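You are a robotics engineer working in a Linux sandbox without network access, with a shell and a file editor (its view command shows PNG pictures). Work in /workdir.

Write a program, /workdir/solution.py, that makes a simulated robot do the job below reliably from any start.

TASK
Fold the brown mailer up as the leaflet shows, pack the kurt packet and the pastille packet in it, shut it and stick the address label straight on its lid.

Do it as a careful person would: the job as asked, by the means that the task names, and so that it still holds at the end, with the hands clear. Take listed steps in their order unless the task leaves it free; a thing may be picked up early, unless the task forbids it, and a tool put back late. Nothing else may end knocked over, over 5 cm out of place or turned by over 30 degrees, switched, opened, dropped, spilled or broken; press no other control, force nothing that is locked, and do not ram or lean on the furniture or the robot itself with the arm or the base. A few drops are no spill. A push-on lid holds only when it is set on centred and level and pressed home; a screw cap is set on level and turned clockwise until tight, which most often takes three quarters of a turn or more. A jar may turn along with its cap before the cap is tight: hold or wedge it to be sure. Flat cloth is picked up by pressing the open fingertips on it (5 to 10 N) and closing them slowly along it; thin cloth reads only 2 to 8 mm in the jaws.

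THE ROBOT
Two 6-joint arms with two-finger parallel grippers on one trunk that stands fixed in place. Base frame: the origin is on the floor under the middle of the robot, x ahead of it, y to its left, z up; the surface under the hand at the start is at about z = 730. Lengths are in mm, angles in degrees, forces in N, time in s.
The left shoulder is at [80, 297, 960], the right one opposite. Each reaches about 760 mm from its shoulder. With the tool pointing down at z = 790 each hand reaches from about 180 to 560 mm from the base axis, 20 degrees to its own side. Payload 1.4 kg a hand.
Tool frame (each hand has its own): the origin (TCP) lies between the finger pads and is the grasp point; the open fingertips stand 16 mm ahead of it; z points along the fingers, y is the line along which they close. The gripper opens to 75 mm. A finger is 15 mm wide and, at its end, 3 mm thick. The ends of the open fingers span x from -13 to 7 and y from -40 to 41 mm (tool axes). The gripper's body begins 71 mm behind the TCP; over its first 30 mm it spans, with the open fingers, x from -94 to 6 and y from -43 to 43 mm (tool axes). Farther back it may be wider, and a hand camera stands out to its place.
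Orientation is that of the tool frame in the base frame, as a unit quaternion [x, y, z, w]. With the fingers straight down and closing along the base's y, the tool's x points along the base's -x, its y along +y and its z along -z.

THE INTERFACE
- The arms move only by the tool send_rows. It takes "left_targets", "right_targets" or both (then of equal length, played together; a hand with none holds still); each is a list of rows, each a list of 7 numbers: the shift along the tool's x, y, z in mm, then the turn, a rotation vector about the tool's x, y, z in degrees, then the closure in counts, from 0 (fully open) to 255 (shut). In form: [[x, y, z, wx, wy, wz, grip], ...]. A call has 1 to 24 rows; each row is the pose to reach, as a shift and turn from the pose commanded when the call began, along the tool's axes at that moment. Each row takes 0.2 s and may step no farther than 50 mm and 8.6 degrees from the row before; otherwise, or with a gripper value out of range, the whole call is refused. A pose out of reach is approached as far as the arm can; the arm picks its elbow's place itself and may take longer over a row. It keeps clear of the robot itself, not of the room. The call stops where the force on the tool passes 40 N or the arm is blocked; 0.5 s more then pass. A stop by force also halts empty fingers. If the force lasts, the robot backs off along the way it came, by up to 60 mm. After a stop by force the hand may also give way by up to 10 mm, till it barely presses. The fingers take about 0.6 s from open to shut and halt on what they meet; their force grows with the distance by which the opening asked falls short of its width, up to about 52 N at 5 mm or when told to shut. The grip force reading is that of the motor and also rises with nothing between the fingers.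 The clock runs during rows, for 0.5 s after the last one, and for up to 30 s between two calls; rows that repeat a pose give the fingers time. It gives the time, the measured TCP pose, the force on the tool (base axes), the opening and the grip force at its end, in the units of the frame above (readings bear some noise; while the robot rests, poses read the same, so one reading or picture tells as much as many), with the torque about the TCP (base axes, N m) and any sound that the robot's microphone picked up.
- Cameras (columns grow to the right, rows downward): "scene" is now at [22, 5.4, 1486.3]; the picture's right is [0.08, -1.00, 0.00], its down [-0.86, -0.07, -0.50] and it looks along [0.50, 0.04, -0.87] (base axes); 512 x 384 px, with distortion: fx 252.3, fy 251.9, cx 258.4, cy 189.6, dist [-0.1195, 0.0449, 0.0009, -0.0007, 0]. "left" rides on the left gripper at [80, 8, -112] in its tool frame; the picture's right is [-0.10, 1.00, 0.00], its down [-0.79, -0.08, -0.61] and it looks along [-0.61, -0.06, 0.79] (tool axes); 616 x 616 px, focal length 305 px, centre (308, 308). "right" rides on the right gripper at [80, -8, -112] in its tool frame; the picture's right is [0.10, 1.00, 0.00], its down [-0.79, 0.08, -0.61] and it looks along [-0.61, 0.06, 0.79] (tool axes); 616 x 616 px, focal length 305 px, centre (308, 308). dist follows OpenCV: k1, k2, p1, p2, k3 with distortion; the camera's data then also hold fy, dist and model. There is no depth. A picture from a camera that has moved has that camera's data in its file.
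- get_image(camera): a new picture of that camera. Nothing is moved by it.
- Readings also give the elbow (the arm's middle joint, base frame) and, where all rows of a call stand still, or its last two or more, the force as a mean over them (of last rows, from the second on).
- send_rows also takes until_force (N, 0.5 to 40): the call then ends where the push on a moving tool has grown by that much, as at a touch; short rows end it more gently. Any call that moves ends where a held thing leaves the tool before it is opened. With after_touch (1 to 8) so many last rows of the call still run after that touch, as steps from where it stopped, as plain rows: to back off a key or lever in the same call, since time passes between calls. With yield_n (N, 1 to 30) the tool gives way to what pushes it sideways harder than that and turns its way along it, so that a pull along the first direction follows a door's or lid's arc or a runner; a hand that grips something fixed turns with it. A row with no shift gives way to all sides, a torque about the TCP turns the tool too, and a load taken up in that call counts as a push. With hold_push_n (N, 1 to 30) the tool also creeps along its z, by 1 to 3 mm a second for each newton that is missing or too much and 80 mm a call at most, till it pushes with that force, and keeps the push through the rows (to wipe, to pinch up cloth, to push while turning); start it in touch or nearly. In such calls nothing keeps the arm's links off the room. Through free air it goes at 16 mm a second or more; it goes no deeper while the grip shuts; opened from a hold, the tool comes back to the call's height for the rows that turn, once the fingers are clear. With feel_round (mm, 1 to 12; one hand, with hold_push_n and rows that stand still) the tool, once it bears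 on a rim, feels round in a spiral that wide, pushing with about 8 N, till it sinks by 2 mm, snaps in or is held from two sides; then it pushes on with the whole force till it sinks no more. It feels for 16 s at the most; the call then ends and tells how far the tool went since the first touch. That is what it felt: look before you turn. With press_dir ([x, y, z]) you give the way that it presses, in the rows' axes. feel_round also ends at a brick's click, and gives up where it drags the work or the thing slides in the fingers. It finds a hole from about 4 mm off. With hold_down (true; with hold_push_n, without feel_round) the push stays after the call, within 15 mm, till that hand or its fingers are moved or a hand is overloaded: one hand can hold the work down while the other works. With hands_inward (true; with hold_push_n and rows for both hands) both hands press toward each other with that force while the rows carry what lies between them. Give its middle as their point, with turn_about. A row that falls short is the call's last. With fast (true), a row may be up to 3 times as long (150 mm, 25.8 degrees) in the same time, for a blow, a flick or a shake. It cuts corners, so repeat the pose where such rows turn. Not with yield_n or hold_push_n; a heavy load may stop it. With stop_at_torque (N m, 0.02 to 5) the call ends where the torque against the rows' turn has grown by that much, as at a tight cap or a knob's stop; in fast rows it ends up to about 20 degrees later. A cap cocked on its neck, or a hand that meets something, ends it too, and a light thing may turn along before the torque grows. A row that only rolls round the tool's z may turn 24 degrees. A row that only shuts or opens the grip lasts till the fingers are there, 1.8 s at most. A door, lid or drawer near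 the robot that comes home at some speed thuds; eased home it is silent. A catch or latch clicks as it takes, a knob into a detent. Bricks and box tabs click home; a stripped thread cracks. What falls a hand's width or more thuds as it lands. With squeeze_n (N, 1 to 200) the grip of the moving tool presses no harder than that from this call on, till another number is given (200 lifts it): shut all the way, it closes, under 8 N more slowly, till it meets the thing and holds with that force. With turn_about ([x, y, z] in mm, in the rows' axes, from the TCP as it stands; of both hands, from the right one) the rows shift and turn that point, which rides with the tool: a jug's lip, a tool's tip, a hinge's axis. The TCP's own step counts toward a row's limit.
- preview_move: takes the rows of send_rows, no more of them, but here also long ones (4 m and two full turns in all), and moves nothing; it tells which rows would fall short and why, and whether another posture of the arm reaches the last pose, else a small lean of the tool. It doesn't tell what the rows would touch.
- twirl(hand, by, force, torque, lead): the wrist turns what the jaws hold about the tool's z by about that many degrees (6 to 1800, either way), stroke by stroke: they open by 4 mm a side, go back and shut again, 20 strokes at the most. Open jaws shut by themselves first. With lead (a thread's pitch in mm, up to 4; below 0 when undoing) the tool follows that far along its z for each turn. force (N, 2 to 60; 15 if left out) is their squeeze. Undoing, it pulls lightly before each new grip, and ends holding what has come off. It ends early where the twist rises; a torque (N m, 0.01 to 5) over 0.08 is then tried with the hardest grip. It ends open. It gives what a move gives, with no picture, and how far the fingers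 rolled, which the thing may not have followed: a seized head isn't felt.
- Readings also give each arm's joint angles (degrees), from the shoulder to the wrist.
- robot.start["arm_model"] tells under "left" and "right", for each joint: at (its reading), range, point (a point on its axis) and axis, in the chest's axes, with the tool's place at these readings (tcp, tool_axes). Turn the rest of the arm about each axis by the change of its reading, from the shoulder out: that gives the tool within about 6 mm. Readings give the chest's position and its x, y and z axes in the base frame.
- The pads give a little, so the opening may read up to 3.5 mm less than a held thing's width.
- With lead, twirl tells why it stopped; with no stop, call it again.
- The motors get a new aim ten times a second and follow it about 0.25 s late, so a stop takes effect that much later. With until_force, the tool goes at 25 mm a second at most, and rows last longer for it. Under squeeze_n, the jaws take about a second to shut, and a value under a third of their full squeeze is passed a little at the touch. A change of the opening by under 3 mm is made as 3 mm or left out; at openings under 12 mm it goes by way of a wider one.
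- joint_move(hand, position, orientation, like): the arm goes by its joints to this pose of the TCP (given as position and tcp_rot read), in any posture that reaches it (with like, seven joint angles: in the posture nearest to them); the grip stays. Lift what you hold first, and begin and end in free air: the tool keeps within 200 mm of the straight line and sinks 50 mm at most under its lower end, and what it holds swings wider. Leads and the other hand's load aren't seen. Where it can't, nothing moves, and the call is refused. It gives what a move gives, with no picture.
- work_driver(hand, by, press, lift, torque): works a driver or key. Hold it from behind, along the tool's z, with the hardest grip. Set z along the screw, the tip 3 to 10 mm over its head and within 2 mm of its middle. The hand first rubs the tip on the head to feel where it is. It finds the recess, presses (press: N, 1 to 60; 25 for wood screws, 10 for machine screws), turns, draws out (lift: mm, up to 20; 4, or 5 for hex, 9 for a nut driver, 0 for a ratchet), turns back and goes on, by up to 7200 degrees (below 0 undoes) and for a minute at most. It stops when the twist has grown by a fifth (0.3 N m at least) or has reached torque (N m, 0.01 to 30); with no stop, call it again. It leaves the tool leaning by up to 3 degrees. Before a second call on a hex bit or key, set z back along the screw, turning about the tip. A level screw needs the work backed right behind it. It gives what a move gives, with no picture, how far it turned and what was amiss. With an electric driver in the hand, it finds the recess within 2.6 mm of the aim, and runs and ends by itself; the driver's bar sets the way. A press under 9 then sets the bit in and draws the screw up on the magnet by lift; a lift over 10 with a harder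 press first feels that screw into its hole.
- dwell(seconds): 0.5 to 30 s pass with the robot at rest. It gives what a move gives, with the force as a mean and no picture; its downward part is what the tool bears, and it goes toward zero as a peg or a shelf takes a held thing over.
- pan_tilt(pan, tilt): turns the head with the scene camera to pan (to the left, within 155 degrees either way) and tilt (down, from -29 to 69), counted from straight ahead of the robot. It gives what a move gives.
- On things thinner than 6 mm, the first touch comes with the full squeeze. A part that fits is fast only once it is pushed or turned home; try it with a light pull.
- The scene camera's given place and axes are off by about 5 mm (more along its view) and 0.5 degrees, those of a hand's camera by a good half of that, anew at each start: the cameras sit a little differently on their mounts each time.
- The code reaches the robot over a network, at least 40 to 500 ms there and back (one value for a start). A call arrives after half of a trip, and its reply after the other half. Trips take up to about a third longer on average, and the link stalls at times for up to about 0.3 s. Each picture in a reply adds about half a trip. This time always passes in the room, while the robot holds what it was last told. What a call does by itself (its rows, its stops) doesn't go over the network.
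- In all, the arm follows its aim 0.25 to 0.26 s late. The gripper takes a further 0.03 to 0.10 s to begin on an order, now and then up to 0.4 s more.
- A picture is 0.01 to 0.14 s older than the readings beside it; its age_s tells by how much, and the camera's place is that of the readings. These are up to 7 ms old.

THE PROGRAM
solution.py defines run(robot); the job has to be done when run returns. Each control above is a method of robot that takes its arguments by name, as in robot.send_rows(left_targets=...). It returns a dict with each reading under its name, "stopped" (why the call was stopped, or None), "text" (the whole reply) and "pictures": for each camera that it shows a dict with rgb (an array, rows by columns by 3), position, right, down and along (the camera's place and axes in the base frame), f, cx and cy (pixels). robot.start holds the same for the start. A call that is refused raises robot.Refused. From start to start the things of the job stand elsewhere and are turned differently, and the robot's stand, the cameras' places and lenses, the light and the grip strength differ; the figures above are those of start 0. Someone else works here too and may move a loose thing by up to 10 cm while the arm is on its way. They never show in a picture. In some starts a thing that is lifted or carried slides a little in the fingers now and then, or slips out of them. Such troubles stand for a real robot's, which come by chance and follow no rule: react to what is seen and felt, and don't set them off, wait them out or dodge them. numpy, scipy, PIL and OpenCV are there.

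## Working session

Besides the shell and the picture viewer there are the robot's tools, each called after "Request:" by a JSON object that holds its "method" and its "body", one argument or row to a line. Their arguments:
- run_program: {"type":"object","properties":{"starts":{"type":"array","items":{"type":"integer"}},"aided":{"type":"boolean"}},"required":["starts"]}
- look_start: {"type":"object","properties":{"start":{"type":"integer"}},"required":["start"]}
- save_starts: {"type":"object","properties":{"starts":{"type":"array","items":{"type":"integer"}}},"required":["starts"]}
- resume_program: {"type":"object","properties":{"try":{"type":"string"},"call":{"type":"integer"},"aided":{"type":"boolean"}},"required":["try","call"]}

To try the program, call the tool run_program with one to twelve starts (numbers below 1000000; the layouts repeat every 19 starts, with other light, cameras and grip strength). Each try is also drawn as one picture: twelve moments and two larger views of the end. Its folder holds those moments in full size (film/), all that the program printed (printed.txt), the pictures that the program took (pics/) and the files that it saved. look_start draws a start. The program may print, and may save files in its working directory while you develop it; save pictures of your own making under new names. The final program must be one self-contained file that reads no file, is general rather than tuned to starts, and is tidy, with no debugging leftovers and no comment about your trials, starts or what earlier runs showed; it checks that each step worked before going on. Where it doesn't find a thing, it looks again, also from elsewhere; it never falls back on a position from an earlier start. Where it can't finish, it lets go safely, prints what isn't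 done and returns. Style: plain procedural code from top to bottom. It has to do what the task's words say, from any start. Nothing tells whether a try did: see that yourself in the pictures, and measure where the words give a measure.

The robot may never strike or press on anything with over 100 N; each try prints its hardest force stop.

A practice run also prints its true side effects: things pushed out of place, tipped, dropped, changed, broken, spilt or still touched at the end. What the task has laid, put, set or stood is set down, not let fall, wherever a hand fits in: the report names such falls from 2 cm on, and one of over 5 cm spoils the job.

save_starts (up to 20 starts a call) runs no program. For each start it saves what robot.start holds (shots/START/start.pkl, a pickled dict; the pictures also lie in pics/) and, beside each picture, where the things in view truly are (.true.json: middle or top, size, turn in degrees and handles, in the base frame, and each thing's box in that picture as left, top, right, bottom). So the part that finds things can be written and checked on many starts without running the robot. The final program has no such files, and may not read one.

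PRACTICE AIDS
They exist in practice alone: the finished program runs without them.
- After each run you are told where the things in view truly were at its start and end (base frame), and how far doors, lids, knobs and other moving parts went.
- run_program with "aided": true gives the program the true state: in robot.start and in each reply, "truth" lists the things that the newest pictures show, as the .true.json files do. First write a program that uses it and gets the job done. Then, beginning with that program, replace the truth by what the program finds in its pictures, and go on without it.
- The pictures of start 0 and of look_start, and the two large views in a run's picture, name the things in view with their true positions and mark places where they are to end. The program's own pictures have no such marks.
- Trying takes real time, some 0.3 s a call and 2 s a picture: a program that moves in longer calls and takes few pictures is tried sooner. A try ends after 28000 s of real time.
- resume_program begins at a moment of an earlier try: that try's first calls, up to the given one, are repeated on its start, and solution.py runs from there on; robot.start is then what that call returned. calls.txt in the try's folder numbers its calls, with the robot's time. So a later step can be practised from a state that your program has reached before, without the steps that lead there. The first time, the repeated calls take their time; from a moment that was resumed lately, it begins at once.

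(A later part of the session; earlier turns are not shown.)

```bash
cd /workdir; ls; wc -l src/*.py; cat exp.py; cat src/g_fold.py
```

```text
__pycache__
ck
exp.py
exp_steps.py
exp_sweep.py
exp_trial.py
geo.py
kin.py
lg.sh
lib0.py
lib1.py
mk.sh
mont.py
pics
plot.py
runs
shots
solution.py
src
start0
v
vis.py
  393 src/a_arm.py
   84 src/b_model.py
  149 src/c_see.py
  136 src/d_calib.py
   78 src/dev.py
   96 src/e_things.py
  238 src/f_drag.py
  201 src/g_fold.py
 1375 total
P4={'x':4,'y':4,'yaw':2}
def chk(spread,**least):
    move({h:stay(h,hold=1) for h in SIDE});look({**P4,**spread});t=true_box()
    for n,v in least.items():
        if t[n.replace('_',' ')]<v: raise GiveUp('truth says '+n)
def s_lift(): lift_lid_end();chk({'back':10,'lid':6,'tuck':4},back=7)
def s_back(): raise_back();chk({'back':12,'lid':12,'tuck':12},back=50)
def s_front(): raise_front();chk({'front':12,'back':4,'lid':4},front=50)
def s_carry(): carry_round();chk({'x':12,'y':12,'yaw':6,'front':6,'back':4,'lid':4,'tuck':4})
def side(h): crease_side(h);chk({h+' top':12,h+' inner':12,h+' outer':4})
def ears(h): fold_ears(h);chk({h+' front ear':15,h+' back ear':15,'front':5,'back':5,'lid':4})
STEPS=[('ready',get_ready),('lift',s_lift),('front',s_front),('back',s_back),('carry',s_carry)]
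TRACE={'lift':6,'front':5,'back':4}
def work():
    for k,(name,f) in enumerate(STEPS):
        if k<getattr(S,'stage',0): continue
        S.trace=TRACE.get(name,99 if k else 0)
        f();S.stage=k+1;checkpoint(name)
def run(robot):
    begin(robot);restore(robot)
    try: work()
    except GiveUp as e: say('GAVE UP',e)


# ---------------------------------------------------------------- creasing

def pin(p, R, load=10):
    """Holds the mailer down with shut fingertips."""
    p = touching(p, R)
    return [way(p + 10 * UP, R), way(p + 3 * UP, R), way(p, R, -load / 2 * UP), way(p, R, -load * UP, hold=1)]


def unpin(h, rise=15):
    at_rest = stay(h, force=(0, 0, 0))
    return [stay(h, force=S.arm[h].force / 2), at_rest, way(at_rest.p + 12 * UP, at_rest.R), way(at_rest.p + rise * UP, at_rest.R, step=45)]


def outward(name):
    return along(*PANELS[name].out)


def finger(R, out, opening):
    """The inner corner of the end of the finger on that side."""
    return vec(4.5, np.sign(R[:, 1] @ out) * opening / 2, 16)


def bent(name, angle):
    """An inner wall shares its bend with the narrow top strip."""
    return {name: angle / 2, PANELS[name].parent: angle / 2} if name.endswith('inner') else {name: angle}


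def swung(name, edge, angle, reach=1.0, under=0.0):
    """A point of a panel, a share of the way from its crease to the given edge, with the panel at this angle."""
    panel, edge = PANELS[name], vec(*edge, CARD / 2)
    p = edge - panel.out * ((edge - panel.crease) @ panel.out) * (1 - reach) - under * UP
    return on_panel(name, p, **bent(name, angle))


def lift_lid_end():
    """Raises the tuck's edge by friction till it stays off the table, then gets under it and breaks the back crease."""
    out, held, holding = outward('tuck'), at(0, 20, CARD), slanted(outward('front'), 35, 12)
    R, start = slanted(out, 12), at(0, 308, 0.5)
    fly({'left': route('left', start + 7 * out + 22 * UP, R, opening=45, point=finger(R, out, 45), over=TABLE + 100),
         'right': route('right', held + 24 * UP, holding, opening=0, over=TABLE + 100)})
    against = pin(held, holding, 12)
    move({'left': [way(start + 7 * out + z * UP, R) for z in (10, 4)] + [way(start + 7 * out, R, -3 * UP, hold=1)], 'right': against})
    floor = np.clip(where('left')[2] - start[2], -5, 5) * UP
    acting = [way(start + floor + gap * out, R, -1.8 * UP - push * out) for gap, push in ((3, 3), (0, 5.5), (0, 7), (0, 8), (0, 8))]

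    def edge(lid):
        return on_panel('tuck', (0, 308, 1), back=min(lid, 9), lid=lid, tuck=min(lid / 4, 4)) + floor

    for a in (0, 0.3, 1, 2, 4, 6.5, 9, 13, 18, 23, 28, 28):
        radial = unit(edge(a) - on_panel('lid', (0, 127, 1), back=min(a, 9)))
        acting.append(way(edge(a), R, -8 * radial + min(1.3, a / 6) * np.cross(along(1, 0, 0), radial)))
    acting += [way(edge(20), R, -4 * radial), way(edge(12), R, -1 * radial), way(edge(7) + 8 * out, R), way(edge(6) + 30 * out, R)]
    move({'left': acting, 'right': [way(against[-1].p, holding, -12 * UP + max(0, -w.force @ out - 2.5) * out) for w in acting]})
    R = slanted(out, 45, 10)
    ways = [way(at(0, 335, 35), R, opening=75, point=finger(R, out, 75), swing=8), way(at(0, 325, 14), R), way(at(0, 318, 7), R, hold=1),
            way(at(0, 285, 7), R, step=12)]
    for a in (8, 14, 20, 27, 34, 41, 48, 48, 36, 24, 14):
        ways.append(way(on_panel('tuck', (0, 283, 0), back=a, lid=8, tuck=0), R, 1.2 * UP * (a > 14)))
    move({'left': ways + [way(ways[-1].p + 50 * out, R), way(ways[-1].p + 50 * out + 30 * UP, R, opening=0, point=TIP)]})
    move({'right': unpin('right', 60)})
    S.box.update(back=14, lid=5)


def set_angle(most, name=''):
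    """Where a crease comes to rest after it has been bent so far."""
    return 0.6 * (most - (28 if name.endswith('inner') else 14))


def push_over(name, edge, R, start, end, force, reach=0.78, under=4):
    """Ways for a fingertip that bends a panel from start to end and lets it spring back."""
    ways = []
    for a in np.linspace(start, end, int((end - start) / 10) + 2):
        p, square = swung(name, edge, a, reach, under), frames({**S.box, **bent(name, a)})[name][:3, 2]
        ways.append(way(p, R, square * force * min(1, 0.4 + (a - start) / 25)))
    ways.append(way(p, R, square * force * 1.3, hold=1))
    return ways + [way(swung(name, edge, a, reach, under), R) for a in np.linspace(end, set_angle(end, name) - 12, 5)[1:]]


def beside(h, name, edge):
    """The route that lays an open finger next to a flat panel's edge."""
    out = outward(name)
    R, p = slanted(out, 45, 10), swung(name, edge, 0) + 14 * out + 7 * UP
    return route(h, p + 20 * UP, R, opening=75, point=finger(R, out, 75), over=TABLE + 100) + [way(p + 6 * UP, R), way(p, R)]


def slip_under(h, name):
    now = stay(h)
    move({h: way(now.p - 34 * outward(name), now.R, step=12, hold=1)})


def felt_angle(h, name):
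    """The angle round a panel's crease at which the fingertip stands."""
    panel = PANELS[PANELS[name].parent if name.endswith('inner') else name]
    p = apply(inverse(frames(S.box)[panel.parent]), where(h)) - panel.crease
    return np.degrees(np.arctan2(p[2], p @ panel.out))


def sweep(h, name, edge, end, force, opening):
    """Bends over a panel whose edge lies on the open finger; the crease takes the most force till it has broken."""
    out, R = outward(name), stay(h).R

    def at_angle(a, push):
        return way(swung(name, edge, a, 0.82, 1.5), R, frames({**S.box, **bent(name, a)})[name][:3, 2] * push)

    ways = [way(stay(h).p, R, force / 4 * (UP - out), opening=w, point=finger(R, out, w)) for w in np.linspace(75, opening, 4)[1:]]
    ways += [at_angle(a, force * share) for a, share in ((22, 0.6), (30, 0.8), (40, 1), (50, 1))]
    for extra in (1, 1.3, 1.6):
        move({h: ways + [at_angle(55, force * extra)] * 2})
        ways = [];say('  felt',name,felt_angle(h, name).round())
        if felt_angle(h, name) > 60:
            break
    ways = [at_angle(a, force * 0.6) for a in np.linspace(70, end, 7)] + [at_angle(end, force * 0.8)] * 2
    ways += [at_angle(a, 0) for a in np.linspace(end, set_angle(end, name) - 12, 5)[1:]]
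    move({h: ways + [way(ways[-1].p + 30 * (out + UP), R), way(ways[-1].p + 30 * out + 70 * UP, R)]})
    S.box.update(bent(name, set_angle(end, name)))


def raise_front():
    """Tips the blank by pressing its lid down, gets a finger under the front wall and bends it over."""
    R, edge = slanted(outward('back'), 35, 12), (30, -126.3)
    fly({'left': route('left', on_panel('lid', (0, 215, 30)), R, opening=0, over=TABLE + 130), 'right': beside('right', 'front', edge)})
    move({'left': [way(at(0, 215, 25), R, step=15)] + pin(at(0, 215, CARD), R, 4)})
    slip_under('right', 'front')
    move({'left': unpin('left', 25) + [way(at(0, 205, 90), R, step=20), way(at(30, -5, 60), R, step=45), way(at(30, -5, 25), R)]
          + pin(at(30, -5, CARD), R, 14)})
    sweep('right', 'front', edge, 133, 7, 34)
    move({'left': unpin('left', 90)})


def raise_back():
    """Stands the lid up by its end, then bends the back wall over with shut fingertips."""
    out = outward('back')
    R, held, holding = slanted(out, 52, 20), at(0, -18, CARD), slanted(-out, 18, 12)
    fly({'left': route('left', at(0, 335, 35), R, opening=0, over=TABLE + 150),
         'right': route('right', held + 24 * UP, holding, opening=0, over=TABLE + 100)})

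    def behind(y, back, lid, push=0.0, gap=4):
        T = frames({**S.box, 'back': back, 'lid': lid})['lid' if y > 127 else 'back']
        return way(apply(T, (0, y, -gap)), R, push * T[:3, 2], step=45)

    ways = [way(at(0, 315, 30), R, hold=1), way(at(0, 282, 30), R)]
    ways += [behind(y, *bends, 1.3) for y, *bends in ((278, 12, 6), (278, 18, 12), (279, 27, 18), (280, 38, 22), (281, 50, 24),
                                                     (282, 62, 22), (283, 74, 19), (284, 86, 17), (285, 96, 16), (285, 96, 16))]
    ways += [behind(y, back, 8, gap=10) for y, back in ((280, 85), (270, 70), (250, 58), (210, 54), (170, 52), (135, 50), (116, 50))]
    bends = [(a, np.interp(a, (50, 110, 126), (0, 4.2, 7.5))) for a in (58, 68, 78, 88, 98, 108, 118, 126, 126, 126)]
    ways += [behind(116, a, 0, push) for a, push in bends] + [behind(116, a, 0) for a in (110, 90, 70, 55)]
    against = pin(held, holding, 14)
    against += [way(against[-1].p, holding, against[-1].force + max(0, -w.force @ out - 3) * out) for w in ways[4:]]
    move({'left': ways + [way(at(0, 170, 70), R), way(at(0, 230, 130), R)], 'right': against})
    move({'right': unpin('right', 90)})
    S.box.update(back=65, lid=3)


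def front_grip(place, lift=0.0):
    """Where a hand pinches the upright front wall with the mailer at this place."""
    box = {**S.box, **dict(zip(PLACE, place)), 'front': 85}
    return apply(frames(box)['front'], (-35, -104, CARD / 2)) + lift * UP, rz(place[2]) @ ry(-8) @ DOWN


def carry_round():
    """Takes the mailer by its front wall and slides it round till its sides point to the two arms."""
    def grip(place):
        box = {**S.box, **dict(zip(PLACE, place)), 'front': 85}
        return apply(frames(box)['front'], (-35, -104, CARD / 2)), rz(place[2]) @ ry(-8) @ DOWN

    p, R = grip(place_of(S.box))
    fly({'right': rest('right'), 'left': route('left', p + 45 * UP, R, opening=45)})
    move({'left': [way(p + 15 * UP, R), way(p, R, hold=1), way(p, R, opening=0, hold=3)]})
    path = best_path(outline(S.box), place_of(S.box), S.second_place)
    ways = [way(*grip([np.interp(t, np.linspace(0, 1, len(path)), c) for c in path.T]), step=45, swing=8.3) for t in eased(abs(path[-1, 2] - path[0, 2]), 6)]
    p, R = grip(S.second_place)
    move({'left': ways + [way(p, R, hold=2), way(p, R, opening=45, hold=2), way(p + 70 * UP, R, hold=1)]})
    S.box.update(zip(PLACE, S.second_place))


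def crease_side(h):
    """Bends a side flap's inner wall over while the outer wall is held flat."""
    s, name = ACROSS[h], h + ' inner'
    lift_edge(h, name, (s * 229.3, 0), at(s * 120, -30, CARD), slanted(-outward(name), 48, 22), top=70)
    sweep(h, name, (s * 229.3, 0), 145, 2)
    move({OTHER[h]: unpin(OTHER[h], 80)})


def fold_ears(h):
    s, other, out = ACROSS[h], OTHER[h], outward(h + ' outer')
    held, holding = at(-s * 45, -15, CARD), slanted(-out, 25, 18)
    for wall, y, R in (('front', -1, slanted(out, 30, 8)), ('back', 1, slanted(out, 35, 25))):
        name, edge = '%s %s ear' % (h, wall), (s * 155.3, y * 102)
        start = swung(name, edge, -22, 0.85, 4)
        routes = {h: route(h, start + 20 * UP, R, opening=0, over=TABLE + 100)}
        if wall == 'front':
            routes[other] = route(other, held + 24 * UP, holding, opening=0, over=TABLE + 100)
        fly(routes)
        S.box[wall] += 6
        ways = [way(start, R, hold=1), way(swung(name, edge, -8, 0.85, 4), R)] + push_over(name, edge, [R], 5, 140, 1.3)
        ways = {h: ways + [way(ways[-1].p + 55 * UP + 15 * out, R)]}
        move({**ways, other: pin(held, holding, 8)} if wall == 'front' else ways)
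        S.box.update({name: 74, wall: S.box[wall] - 6})
    move({other: unpin(other, 90)})
```

```bash
cd /workdir; cat src/a_arm.py src/b_model.py
```

```text
"""Folds the brown mailer, packs the two packets, shuts it and sticks the label on its lid."""
from types import SimpleNamespace

import cv2
import numpy as np
from scipy.ndimage import map_coordinates
from scipy.optimize import least_squares
from scipy.spatial import cKDTree
from scipy.spatial.transform import Rotation as Rot

S = SimpleNamespace()  # what the program knows of the robot and the room
TABLE = 730.0
UP = np.array([0.0, 0.0, 1.0])


class GiveUp(Exception):
    """A step could not be done."""


class Stopped(GiveUp):
    """The robot ended a move by itself."""


# ---------------------------------------------------------------- geometry

def vec(*v):
    return np.array(v, float)


def unit(v):
    return np.asarray(v, float) / np.linalg.norm(v)


def sin(a):
    return np.sin(np.radians(a))


def cos(a):
    return np.cos(np.radians(a))


def wrap(a, period=360.0):
    return (a + period / 2) % period - period / 2


def rx(a):
    c, s = cos(a), sin(a)
    return np.array([[1, 0, 0], [0, c, -s], [0, s, c]])


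def ry(a):
    c, s = cos(a), sin(a)
    return np.array([[c, 0, s], [0, 1, 0], [-s, 0, c]])


def rz(a):
    c, s = cos(a), sin(a)
    return np.array([[c, -s, 0], [s, c, 0], [0, 0, 1]])


def turn(rotvec):
    return Rot.from_rotvec(np.array(rotvec, float), degrees=True).as_matrix()


def turn_of(R):
    return Rot.from_matrix(R).as_rotvec(degrees=True)


def pose(p, R):
    T = np.eye(4)
    T[:3, :3], T[:3, 3] = R, p
    return T


def inverse(T):
    return pose(-T[:3, :3].T @ T[:3, 3], T[:3, :3].T)


def apply(T, P):
    return np.asarray(P, float) @ T[:3, :3].T + T[:3, 3]


def nudge(x, pivot=(0, 0, 0)):
    """A small turn x[:3] about the pivot, then a shift x[3:]."""
    R = turn(x[:3])
    return pose(pivot - R @ pivot + x[3:6], R)


def tool(z, y):
    """The tool's axes with the fingers along z, closing as nearly along y as can be."""
    z = unit(z)
    y = unit(y - z * (z @ y))
    return np.column_stack([np.cross(y, z), y, z])


def robust_fit(residuals, x, scales, plain):
    """Gauss-Newton steps that discount misses beyond each scale in turn, but for the last few, plain, ones."""
    for scale in scales:
        r = residuals(x)
        J = np.column_stack([(residuals(x + d) - r) / 0.01 for d in 0.01 * np.eye(len(x))])
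        step = np.zeros(len(x))
        for _ in range(6):
            weight = 1 / (1 + ((r + J @ step) / scale) ** 2)
            weight[len(r) - plain:] = 1
            step = -np.linalg.solve((J.T * weight) @ J + 1e-9 * np.eye(len(x)), (J.T * weight) @ r)
        x = x + step
    return x


DOWN = tool([0, 0, -1], [0, 1, 0])


# ---------------------------------------------------------------- the arms

SIDE = {'left': 1.0, 'right': -1.0}
OTHER = {'left': 'right', 'right': 'left'}
Q_LOW, Q_HIGH = vec(-148, -88, 22, -88, 2, -118), vec(173, 118, 175, 88, 178, 118)
UPPER_ARM, FOREARM, ELBOW_SET, WRIST = 264.0, 245.0, 60.0, 74.0
HAND = vec(44.2, 0, 166.4)
PLAY = vec(0.35, 1.28, 1.02, 0.95, 0.95, 0.85)  # degrees by which friction holds a joint back
SAG = vec(0, 0.17, 0.22, 0, 0.15, 0)
STIFFNESS = vec(80, 80, 80, 10, 10, 10)  # N m per radian
FLEX = vec(0.08, 0.08, 0.08, 0.02, 0.02, 0.02)  # the gears give by this much more, unseen by the readings
DROOP = 0.00056  # degrees for each kg mm
TIP = vec(4.5, 0, 16)


def shoulder(h):
    return vec(60, 300 * SIDE[h], 960)


def chain(h, q):
    """The tool's pose as the robot reckons it, and a point on and the direction of each axis."""
    s = SIDE[h]
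    R1 = rz(-s * q[0])
    R2 = R1 @ ry(q[1])
    R3 = R2 @ ry(q[2])
    R4 = R3 @ ry(q[3])
    R5 = R4 @ rx(-s * (q[4] - 90))
    R6 = R5 @ rz(-s * q[5])
    P = np.cumsum([shoulder(h), R1[:, 0] * 20, R2[:, 2] * UPPER_ARM, R3 @ [-ELBOW_SET, 0, FOREARM],
                   R4[:, 2] * WRIST, np.zeros(3)], axis=0)
    axes = np.array([-s * UP, R1[:, 1], R1[:, 1], R1[:, 1], -s * R4[:, 0], -s * R5[:, 2]])
    return pose(P[5] + R6 @ HAND, R6), P, axes


def plain_joints(h, T):
    """The joint angles that give this pose by the robot's own reckoning."""
    s, R = SIDE[h], T[:3, :3]
    w = T[:3, 3] - R @ HAND - shoulder(h)
    heading = np.degrees(np.arctan2(w[1], w[0]))
    M = rz(-heading) @ R
    side = -np.degrees(np.arcsin(np.clip(M[1, 2], -1, 1)))
    pitch = np.degrees(np.arctan2(M[0, 2], M[2, 2])) % 360
    N = (ry(pitch) @ rx(side)).T @ M
    roll = np.degrees(np.arctan2(N[1, 0], N[0, 0]))
    r, z = np.hypot(w[0], w[1]) - 20 - WRIST * sin(pitch), w[2] - WRIST * cos(pitch)
    fore = np.hypot(FOREARM, ELBOW_SET)
    bend = np.arccos(np.clip((r * r + z * z - UPPER_ARM ** 2 - fore ** 2) / (2 * UPPER_ARM * fore), -1, 1))
    q2 = np.degrees(np.arctan2(r, z) - np.arctan2(fore * np.sin(bend), UPPER_ARM + fore * np.cos(bend)))
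    q3 = np.degrees(bend + np.arctan2(ELBOW_SET, FOREARM))
    return vec(-s * heading, q2, q3, pitch - q2 - q3, 90 - s * side, -s * roll)


def droop(q):
    """Degrees by which the arm's own weight bends its gears."""
    elbow = UPPER_ARM * sin(q[1])
    wrist = FOREARM * sin(q[1] + q[2]) - ELBOW_SET * cos(q[1] + q[2])
    beyond = 2.1 * wrist + 145 * sin(q[1] + q[2] + q[3])
    return DROOP * vec(0, 3.3 * elbow + beyond, beyond, 0, 0, 0)


def tool_pose(h, q, err=None):
    """Where the tool truly is at these readings; err holds the joints' and the mount's errors."""
    err = S.err[h] if err is None else err
    return nudge(err[6:12], shoulder(h)) @ chain(h, q + droop(q) + err[:6])[0]


def joints_for(h, p, R, point=TIP):
    """The readings at which that point of the tool truly is at p, with the axes R."""
    err = S.err[h]
    q = plain_joints(h, inverse(nudge(err[6:12], shoulder(h))) @ pose(p - R @ point, R)) - err[:6]
    return q - droop(q - droop(q))


def joint_margin(q):
    return min((q - Q_LOW).min(), (Q_HIGH - q).min())


def joints(h):
    return np.delete(np.array(S.last[h + '_joint angles'], float), 2)


def give(h, arm):
    """Degrees by which each motor has to lead so that the tool bears the wanted force."""
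    T, P, axes = chain(h, arm.aim + S.err[h][:6])
    return np.degrees(np.cross(axes, apply(T, arm.point) - P) @ arm.force / 1000 / STIFFNESS)


def true_joints(h):
    return joints(h) - FLEX * give(h, S.arm[h])


def where(h, point=None):
    return apply(tool_pose(h, true_joints(h)), S.arm[h].point if point is None else point)


def width(h):
    return S.last[h + '_gripper_width']


def counts(opening):
    return int(np.clip(round(255 * (1 - opening / 75)), 0, 255))


def balls(h, q, opening):
    """Balls (x, y, z, radius) that stand for the fingers (the first six), the hand and the forearm."""
    T, P, _ = chain(h, q + droop(q) + S.err[h][:6])
    y = opening / 2
    hand = [(x, s * (y + dy), z, r) for x, dy, z, r in ((4, 1, 13, 3), (-5, 3, -8, 11), (-16, 4, -35, 18)) for s in (1, -1)]
    hand += [(x, 25 * s, -82, 21) for x in (-15, -73) for s in (1, -1)]
    hand += [(-44, 0, -115, 35), (-44, 0, -165, 35), (20, 0, -118, 14), (50, 0, -118, 14), (80, 0, -116, 24)]
    hand = np.array(hand, float)
    arm = [P[4], P[3]] + [P[2] + (P[3] - P[2]) * t for t in (0, 0.25, 0.5, 0.75)]
    middles = apply(nudge(S.err[h][6:12], shoulder(h)), np.vstack([apply(T, hand[:, :3]), arm]))
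    return np.column_stack([middles, np.r_[hand[:, 3], [38] * len(arm)]])


def gap_to_block(B, low, high):
    return (np.linalg.norm(np.maximum(np.maximum(low - B[:, :3], B[:, :3] - high), 0), axis=1) - B[:, 3]).min()


def gap_between(A, B):
    return (np.linalg.norm(A[:, None, :3] - B[None, :, :3], axis=2) - A[:, None, 3] - B[None, :, 3]).min()


def room(h, p, R, opening=0.0, point=TIP, others=None):
    """Millimetres to spare in this pose: to the joints' ends, the robot's stand, the table, other balls."""
    q = joints_for(h, p, R, point)
    B = balls(h, q, opening)
    spare = [4 * (joint_margin(q) - 3), gap_to_block(B, vec(-300, -400, 805), vec(168, 400, 897)) - 20,
             2 * ((B[6:, 2] - B[6:, 3]).min() - TABLE - 8)]
    low = B[B[:, 2] - B[:, 3] < TABLE + 82]
    spare += list(on_map(S.clear, low) - low[:, 3])
    return min(spare if others is None else spare + [gap_between(B, others) - 15])


def lean(heading, angle, roll=0.0):
    """A tool whose top leans by angle toward heading; at roll 0 the camera is on that side too."""
    return rz(heading + 180) @ ry(-angle) @ rz(roll) @ DOWN


def take_readings_as_aim(h):
    arm = S.arm[h]
    arm.aim, arm.lead, arm.trim, arm.force = joints(h), np.zeros(6), np.zeros(6), np.zeros(3)
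    arm.sent = chain(h, arm.aim)[0]


def way(p, R, force=(0, 0, 0), opening=None, point=None, step=30.0, swing=6.0, hold=0):
    """A place for a point of the tool, the force to bear there, and mm and degrees a row."""
    return SimpleNamespace(p=np.array(p, float), R=R, force=np.array(force, float), opening=opening,
                           point=point, step=step, swing=swing, hold=hold)


def plan_rows(h, ways):
    """Aims that lead the soft joints by their friction and by the give under the force."""
    arm, rows = SimpleNamespace(**vars(S.arm[h])), []
    for w in ways:
        arm.point = arm.point if w.point is None else np.array(w.point, float)
        arm.opening = arm.opening if w.opening is None else w.opening
        T = tool_pose(h, arm.aim)
        p0, R0, force0 = apply(T, arm.point), T[:3, :3], arm.force
        swing = turn_of(R0.T @ w.R)
        n = max(1, int(np.ceil(max(np.linalg.norm(w.p - p0) / w.step, np.linalg.norm(swing) / w.swing) - 1e-3)))
        for t in np.minimum(np.arange(1, n + w.hold + 1) / n, 1):
            q = joints_for(h, p0 + (w.p - p0) * t, R0 @ turn(swing * t), arm.point)
            if joint_margin(q) < 0:
                say('beyond reach', h, w.p, q)
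            arm.lead = np.clip(arm.lead + 6 * (q - arm.aim), -PLAY, PLAY)
            arm.aim, arm.force = q, force0 + (w.force - force0) * t
            arm.sent = chain(h, np.clip(q + arm.lead + arm.trim - SAG + (1 + FLEX) * give(h, arm), Q_LOW, Q_HIGH))[0]
            rows.append(SimpleNamespace(**vars(arm)))
    return rows


def go(ways, **options):
    """Moves the hands named in ways together; False if the robot stopped on the way."""
    plans = {h: plan_rows(h, w if isinstance(w, list) else [w]) for h, w in ways.items()}
    longest = 3 if options.get('fast') else 1
    rows = [{h: S.arm[h] for h in plans}]
    for i in range(max(map(len, plans.values()))):
        before, after = rows[-1], {h: plan[min(i, len(plan) - 1)] for h, plan in plans.items()}
        steps = {h: inverse(before[h].sent) @ after[h].sent for h in plans}
        parts = max(max(np.linalg.norm(D[:3, 3]) / 49, np.linalg.norm(turn_of(D[:3, :3])) / 8.4) for D in steps.values())
        parts = max(1, int(np.ceil(parts / longest)))
        for t in np.arange(1, parts + 1) / parts:
            rows.append({h: SimpleNamespace(**vars(after[h])) for h in plans})
            for h, D in steps.items():
                rows[-1][h].sent = before[h].sent @ pose(D[:3, 3] * t, turn(turn_of(D[:3, :3]) * t))
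    for i in range(1, len(rows), 24):
        part, targets = rows[i:i + 24], {}
        for h in plans:
            steps = [inverse(S.arm[h].sent) @ row[h].sent for row in part]
            targets[h + '_targets'] = [D[:3, 3].tolist() + turn_of(D[:3, :3]).tolist() + [counts(row[h].opening)]
                                       for D, row in zip(steps, part)]
        heard(S.robot.send_rows(**targets, **options))
        S.arm.update(part[-1])
        if 'out of reach' in S.last['text']:
            raise GiveUp('short')
        if S.last['stopped']:
            for h in plans:
                take_readings_as_aim(h)
                S.unsure.add(h)
            return False
    return True


def stay(h, **changes):
    """A way that keeps the hand's present aim."""
    arm = S.arm[h]
    T = tool_pose(h, arm.aim)
    return way(apply(T, arm.point), T[:3, :3], **{'force': arm.force, **changes})


def route(h, p, R, opening=None, point=TIP, over=0.0):
    """Long rows through free air: up to the height over, across with each joint turning the short way, down to p."""
    T = tool_pose(h, S.arm[h].aim)
    start, end = (np.r_[v[:2], max(v[2], over)] for v in (apply(T, point), np.array(p, float)))
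    q0, q1 = joints_for(h, start, T[:3, :3], point), joints_for(h, end, R, point)
    swing = np.linalg.norm(turn_of(T[:3, :3].T @ R))
    n = 1 + int(np.ceil(max(np.linalg.norm(end - start) / 70, abs(q1 - q0).max() / 15, swing / 14)))
    ways = [way(start, T[:3, :3], point=point, step=45)] if over > apply(T, point)[2] + 1 else []
    for t in np.interp(np.arange(1, n + 1), [0, 1, n - 1, n], [0, 0.5, n - 1.5, n - 1]) / (n - 1) if n > 2 else (0.5, 1):
        ways.append(way(start + (end - start) * t, tool_pose(h, q0 + (q1 - q0) * t)[:3, :3], opening=opening, point=point,
                        step=120, swing=22))
    return ways + [way(p, R, step=35)]


def fly(routes):
    """Takes hands along routes; one of two waits for the other where they would come too close."""
    if len(routes) == 2:
        bodies = {h: [balls(h, arm.aim, arm.opening) for arm in [S.arm[h]] + plan_rows(h, routes[h])] for h in SIDE}

        def gap(choice):
            late, wait = choice
            A, B = bodies[late][:1] * wait + bodies[late], bodies[OTHER[late]]
            return min(30, *(gap_between(A[min(i, len(A) - 1)], B[min(i, len(B) - 1)]) for i in range(1, max(len(A), len(B))))) - wait / 2

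        late, wait = max(((h, wait) for wait in (0, 2, 4, 7, 11) for h in SIDE), key=gap)
        routes = {**routes, late: [stay(late)] * wait + routes[late]}
    if not go(routes, fast=True):
        raise Stopped('an arm met something on its way')


def settle(*hands, within=1.2):
    """Corrects each joint by its reading till hands that touch nothing are at their aims."""
    for _ in range(3):
        off = [h for h in hands if np.linalg.norm(where(h) - stay(h).p) > within]
        for h in off:
            arm = S.arm[h]
            miss = arm.aim - joints(h)
            miss[abs(miss) < 0.14] = 0
            short = miss * arm.lead > 0.95 * abs(miss) * PLAY
            arm.trim = arm.trim + np.clip(miss, -1, 1) * short
            arm.lead = np.where(miss == 0, arm.lead, np.sign(miss) * PLAY)
        if off:
            go({h: stay(h, hold=1) for h in off})


def anchor(h):
    """After a stop, makes the robot's commanded pose known again; the hand must be in free air."""
    arm = S.arm[h]
    T = chain(h, arm.aim)[0]
    heard(S.robot.joint_move(hand=h, position=T[:3, 3].tolist(), orientation=Rot.from_matrix(T[:3, :3]).as_quat().tolist(),
                             like=np.insert(arm.aim, 2, 0).tolist()))
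    arm.sent, arm.lead, arm.trim = T, np.zeros(6), np.zeros(6)
    S.unsure.discard(h)


def heard(reply):
    S.last = reply
    note(reply)


def begin(robot):
    S.robot, S.last, S.unsure = robot, robot.start, set()
    S.err = {'left': np.zeros(18), 'right': np.zeros(18), 'scene': np.zeros(6)}
    S.mount = {h: inverse(pose(S.last[h + '_position'], Rot.from_quat(S.last[h + '_tcp_rot']).as_matrix()))
               @ given_pose(S.last['pictures'][h]) for h in SIDE if 'pictures' in S.last and h in S.last['pictures']}
    S.arm = {h: SimpleNamespace(point=TIP, opening=75.0) for h in SIDE}
    for h in SIDE:
        take_readings_as_aim(h)


# ---------------------------------------------------------------- the mailer's shape
# Its own axes: x to its right, y from the front wall to the lid, origin under the base's middle.

def arc(x, y, radius, start, end, n):
    return [(x + radius * cos(a), y + radius * sin(a)) for a in np.linspace(start, end, n)]


def blank_panels():
    """For each panel: its parent, a point of its crease, the way it points and its outline when flat."""
    panels = {
        'base': (None, (0, 0), (0, 0), [(-98, -64), (98, -64), (98, 64), (-98, 64)]),
        'front': ('base', (0, -64), (0, -1),
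                  [(-95, -64), (-95, -126.3)] + arc(0, -126.3, 11, 180, 0, 5) + [(95, -126.3), (95, -64)]),
        'back': ('base', (0, 64), (0, 1), [(-95, 64), (95, 64), (95, 127), (-95, 127)]),
        'lid': ('back', (0, 127), (0, 1), [(-87, 127), (87, 127), (87, 251.6), (-87, 251.6)]),
        'tuck': ('lid', (0, 251.6), (0, 1),
                 [(-83.3, 251.6), (83.3, 251.6)] + arc(61.3, 286, 22, 0, 90, 4) + arc(-61.3, 286, 22, 90, 180, 4))}
    ear = [(95, 66.5), (152, 67.5), (155.3, 70.5), (155.3, 109), (132, 122.5), (95, 125)]
    wing = [(87, 129), (97, 131), (105, 134.5), (113, 140), (122, 149), (131, 163), (141.3, 181), (141.3, 225.5), (87, 245)]
    inner = [(168.2, -61), (229.3, -58.5), (229.3, -44), (231.5, -43), (231.5, -24.5), (229.3, -23.5)]
    inner += [(x, -y) for x, y in reversed(inner)]
    for side, s in ACROSS.items():
        for name, parent, crease, outline in (
                ('front ear', 'front', 95, [(x, -y) for x, y in ear]), ('back ear', 'back', 95, ear),
                ('wing', 'lid', 87, wing),
                ('outer', 'base', 98.2, [(98.2, -65.3), (161.2, -65.3), (161.2, 65.3), (98.2, 65.3)]),
                ('top', side + ' outer', 161.2, [(161.2, -61.5), (168.2, -61.5), (168.2, 61.5), (161.2, 61.5)]),
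                ('inner', side + ' top', 168.2, inner)):
            panels[side + ' ' + name] = (parent, (s * crease, 0), (s, 0), [(s * x, y) for x, y in outline])
    return {name: SimpleNamespace(parent=parent, crease=vec(*crease, CARD / 2), out=vec(*out, 0), outline=np.array(outline, float))
            for name, (parent, crease, out, outline) in panels.items()}


ACROSS = {'left': -1.0, 'right': 1.0}
CARD = 3.0
PANELS = blank_panels()
PLACE = ('x', 'y', 'yaw')


def frames(box):
    """For each panel, the pose that takes its flat points to where they are in the room."""
    poses = {'base': pose([box['x'], box['y'], TABLE], rz(box['yaw']))}
    for name, panel in PANELS.items():
        if panel.parent:
            R = ry(-panel.out[0] * box[name]) if panel.out[0] else rx(panel.out[1] * box[name])
            poses[name] = poses[panel.parent] @ pose(panel.crease - R @ panel.crease, R)
    return poses


def on_panel(name, p, **angles):
    return apply(frames({**S.box, **angles})[name], p)


def at(x, y, z):
    return on_panel('base', (x, y, z))


def along(x, y, z):
    return rz(S.box['yaw']) @ vec(x, y, z)


def outline_points():
    """Points along each panel's outline: the panel's number, the point, the outline's direction."""
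    rows = []
    for k, panel in enumerate(PANELS.values()):
        for a, b in zip(panel.outline, np.roll(panel.outline, -1, 0)):
            length = np.linalg.norm(b - a)
            if length > 6:
                rows += [(k, *(a + (b - a) * t / length), *((b - a) / length))
                         for t in np.linspace(3, length - 3, max(1, int(length / 5)))]
    rows = np.array(rows)
    return rows[:, 0].astype(int), np.insert(rows[:, 1:3], 2, 0, axis=1), np.insert(rows[:, 3:5], 2, 0, axis=1)


EDGE_PANEL, EDGE_POINT, EDGE_WAY = outline_points()
SLABS = [np.array([np.insert(p.outline, 2, z, axis=1) for z in (0, CARD)]) for p in PANELS.values()]


def placed(box, panel, P):
    """Flat points, each with its panel's number, taken to the room."""
    T = np.array(list(frames(box).values()))[panel]
    return np.einsum('nij,nj->ni', T[:, :3, :3], P) + T[:, :3, 3]
```

Request:
{"method": "resume_program", "body": {
  "try": "runs/035_start41",
  "call": 70,
  "aided": true
}}

```text
start 41: the program ran to its end; ended at 140 s after 16 calls; force stops 0; side effects: kp box flap is still touched; picture: runs/036_start41/film.png
truly, at the start (base frame, mm): brown mailer middle [503.0, -78.0, 731.0], turned 48.0 degrees; kurt packet middle [394.0, 370.0, 740.0], turned 1.0 degrees; brown mailer inside top [500.0, -76.0, 733.0], turned 48.0 degrees; pastille packet middle [515.0, 479.0, 739.0], turned -69.0 degrees; address label middle [405.0, -359.0, 805.0], turned -104.0 degrees; brown mailer tuck flap middle [297.0, 110.0, 731.0], turned to -0.0 degrees (shut 90.0, open 0.0); label feeder middle [437.0, -367.0, 767.0], turned -104.0 degrees; brown mailer lid middle [364.0, 50.0, 731.0], turned to -0.0 degrees (shut 90.0, open 0.0); brown mailer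 right lid wing middle [437.0, 132.0, 731.0], turned to 0.0 degrees (shut 90.0, open 0.0); brown mailer left lid wing middle [288.0, -31.0, 731.0], turned to 0.0 degrees (shut 90.0, open 0.0); brown mailer back wall middle [433.0, -14.0, 731.0], turned to -0.0 degrees (shut 90.0, open 0.0); brown mailer left inner wall middle [369.0, -225.0, 731.0], turned to 0.0 degrees (shut 90.0, open 0.0); brown mailer right back ear middle [517.0, 76.0, 731.0], turned to 0.0 degrees (shut 90.0, open 0.0); brown mailer left wall top middle [392.0, -200.0, 731.0], turned to 0.0 degrees (shut 90.0, open 0.0); brown mailer left back ear middle [350.0, -106.0, 731.0], turned to 0.0 degrees (shut 90.0, open 0.0); brown mailer left front ear middle [489.0, -233.0, 731.0], turned to -0.0 degrees (shut 90.0, open 0.0)
truly, at the end (base frame, mm): brown mailer middle [396.0, -206.0, 732.0], turned -4.0 degrees; kurt packet middle [379.0, 408.0, 740.0], turned 1.0 degrees; brown mailer inside top [396.0, -202.0, 733.0], turned -4.0 degrees; pastille packet middle [515.0, 479.0, 739.0], turned -69.0 degrees; address label middle [405.0, -359.0, 805.0], turned -104.0 degrees; brown mailer lid middle [403.0, -101.0, 850.0], turned to 2.7 degrees (shut 90.0, open 0.0); brown mailer tuck flap middle [405.0, -73.0, 936.0], turned to -0.1 degrees (shut 90.0, open 0.0); brown mailer left lid wing middle [293.0, -93.0, 851.0], turned to 0.2 degrees (shut 90.0, open 0.0); brown mailer back wall middle [401.0, -131.0, 761.0], turned to 69.5 degrees (shut 90.0, open 0.0); brown mailer right lid wing middle [513.0, -108.0, 851.0], turned to 0.2 degrees (shut 90.0, open 0.0); brown mailer left back ear middle [278.0, -123.0, 760.0], turned to 0.2 degrees (shut 90.0, open 0.0); brown mailer right back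 ear middle [524.0, -140.0, 760.0], turned to 0.3 degrees (shut 90.0, open 0.0); brown mailer left outer wall middle [266.0, -197.0, 731.0], turned to -0.1 degrees (shut 90.0, open 0.0); brown mailer front wall middle [390.0, -282.0, 760.0], turned to 66.8 degrees (shut 90.0, open 0.0); brown mailer left wall top middle [231.0, -195.0, 731.0], turned to -0.0 degrees (shut 90.0, open 0.0); brown mailer right outer wall middle [525.0, -215.0, 732.0], turned to 0.1 degrees (shut 90.0, open 0.0)
truly, parts that move: brown mailer tuck flap turns from 90 (shut) to 0 (open) degrees: -0 at the start, -1.3 to 1.8 on the way, -0.1 at the end; brown mailer lid turns from 90 (shut) to 0 (open) degrees: -0 at the start, -14.4 to 20.4 on the way, 2.7 at the end; brown mailer right lid wing turns from 90 (shut) to 0 (open) degrees: 0 at the start, 0 to 0.2 on the way, 0.2 at the end; brown mailer left lid wing turns from 90 (shut) to 0 (open) degrees: 0 at the start, 0 to 0.2 on the way, 0.2 at the end; brown mailer back wall turns from 90 (shut) to 0 (open) degrees: -0 at the start, -0 to 119.4 on the way, 69.5 at the end; brown mailer left inner wall turns from 90 (shut) to 0 (open) degrees: 0 at the start, 0 to 0 on the way, 0 at the end; brown mailer right back ear turns from 90 (shut) to 0 (open) degrees: 0 at the start, 0 to 0.3 on the way, 0.3 at the end; brown mailer left wall top turns from 90 (shut) to 0 (open) degrees: 0 at the start, 0 to 0 on the way, -0 at the end
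```

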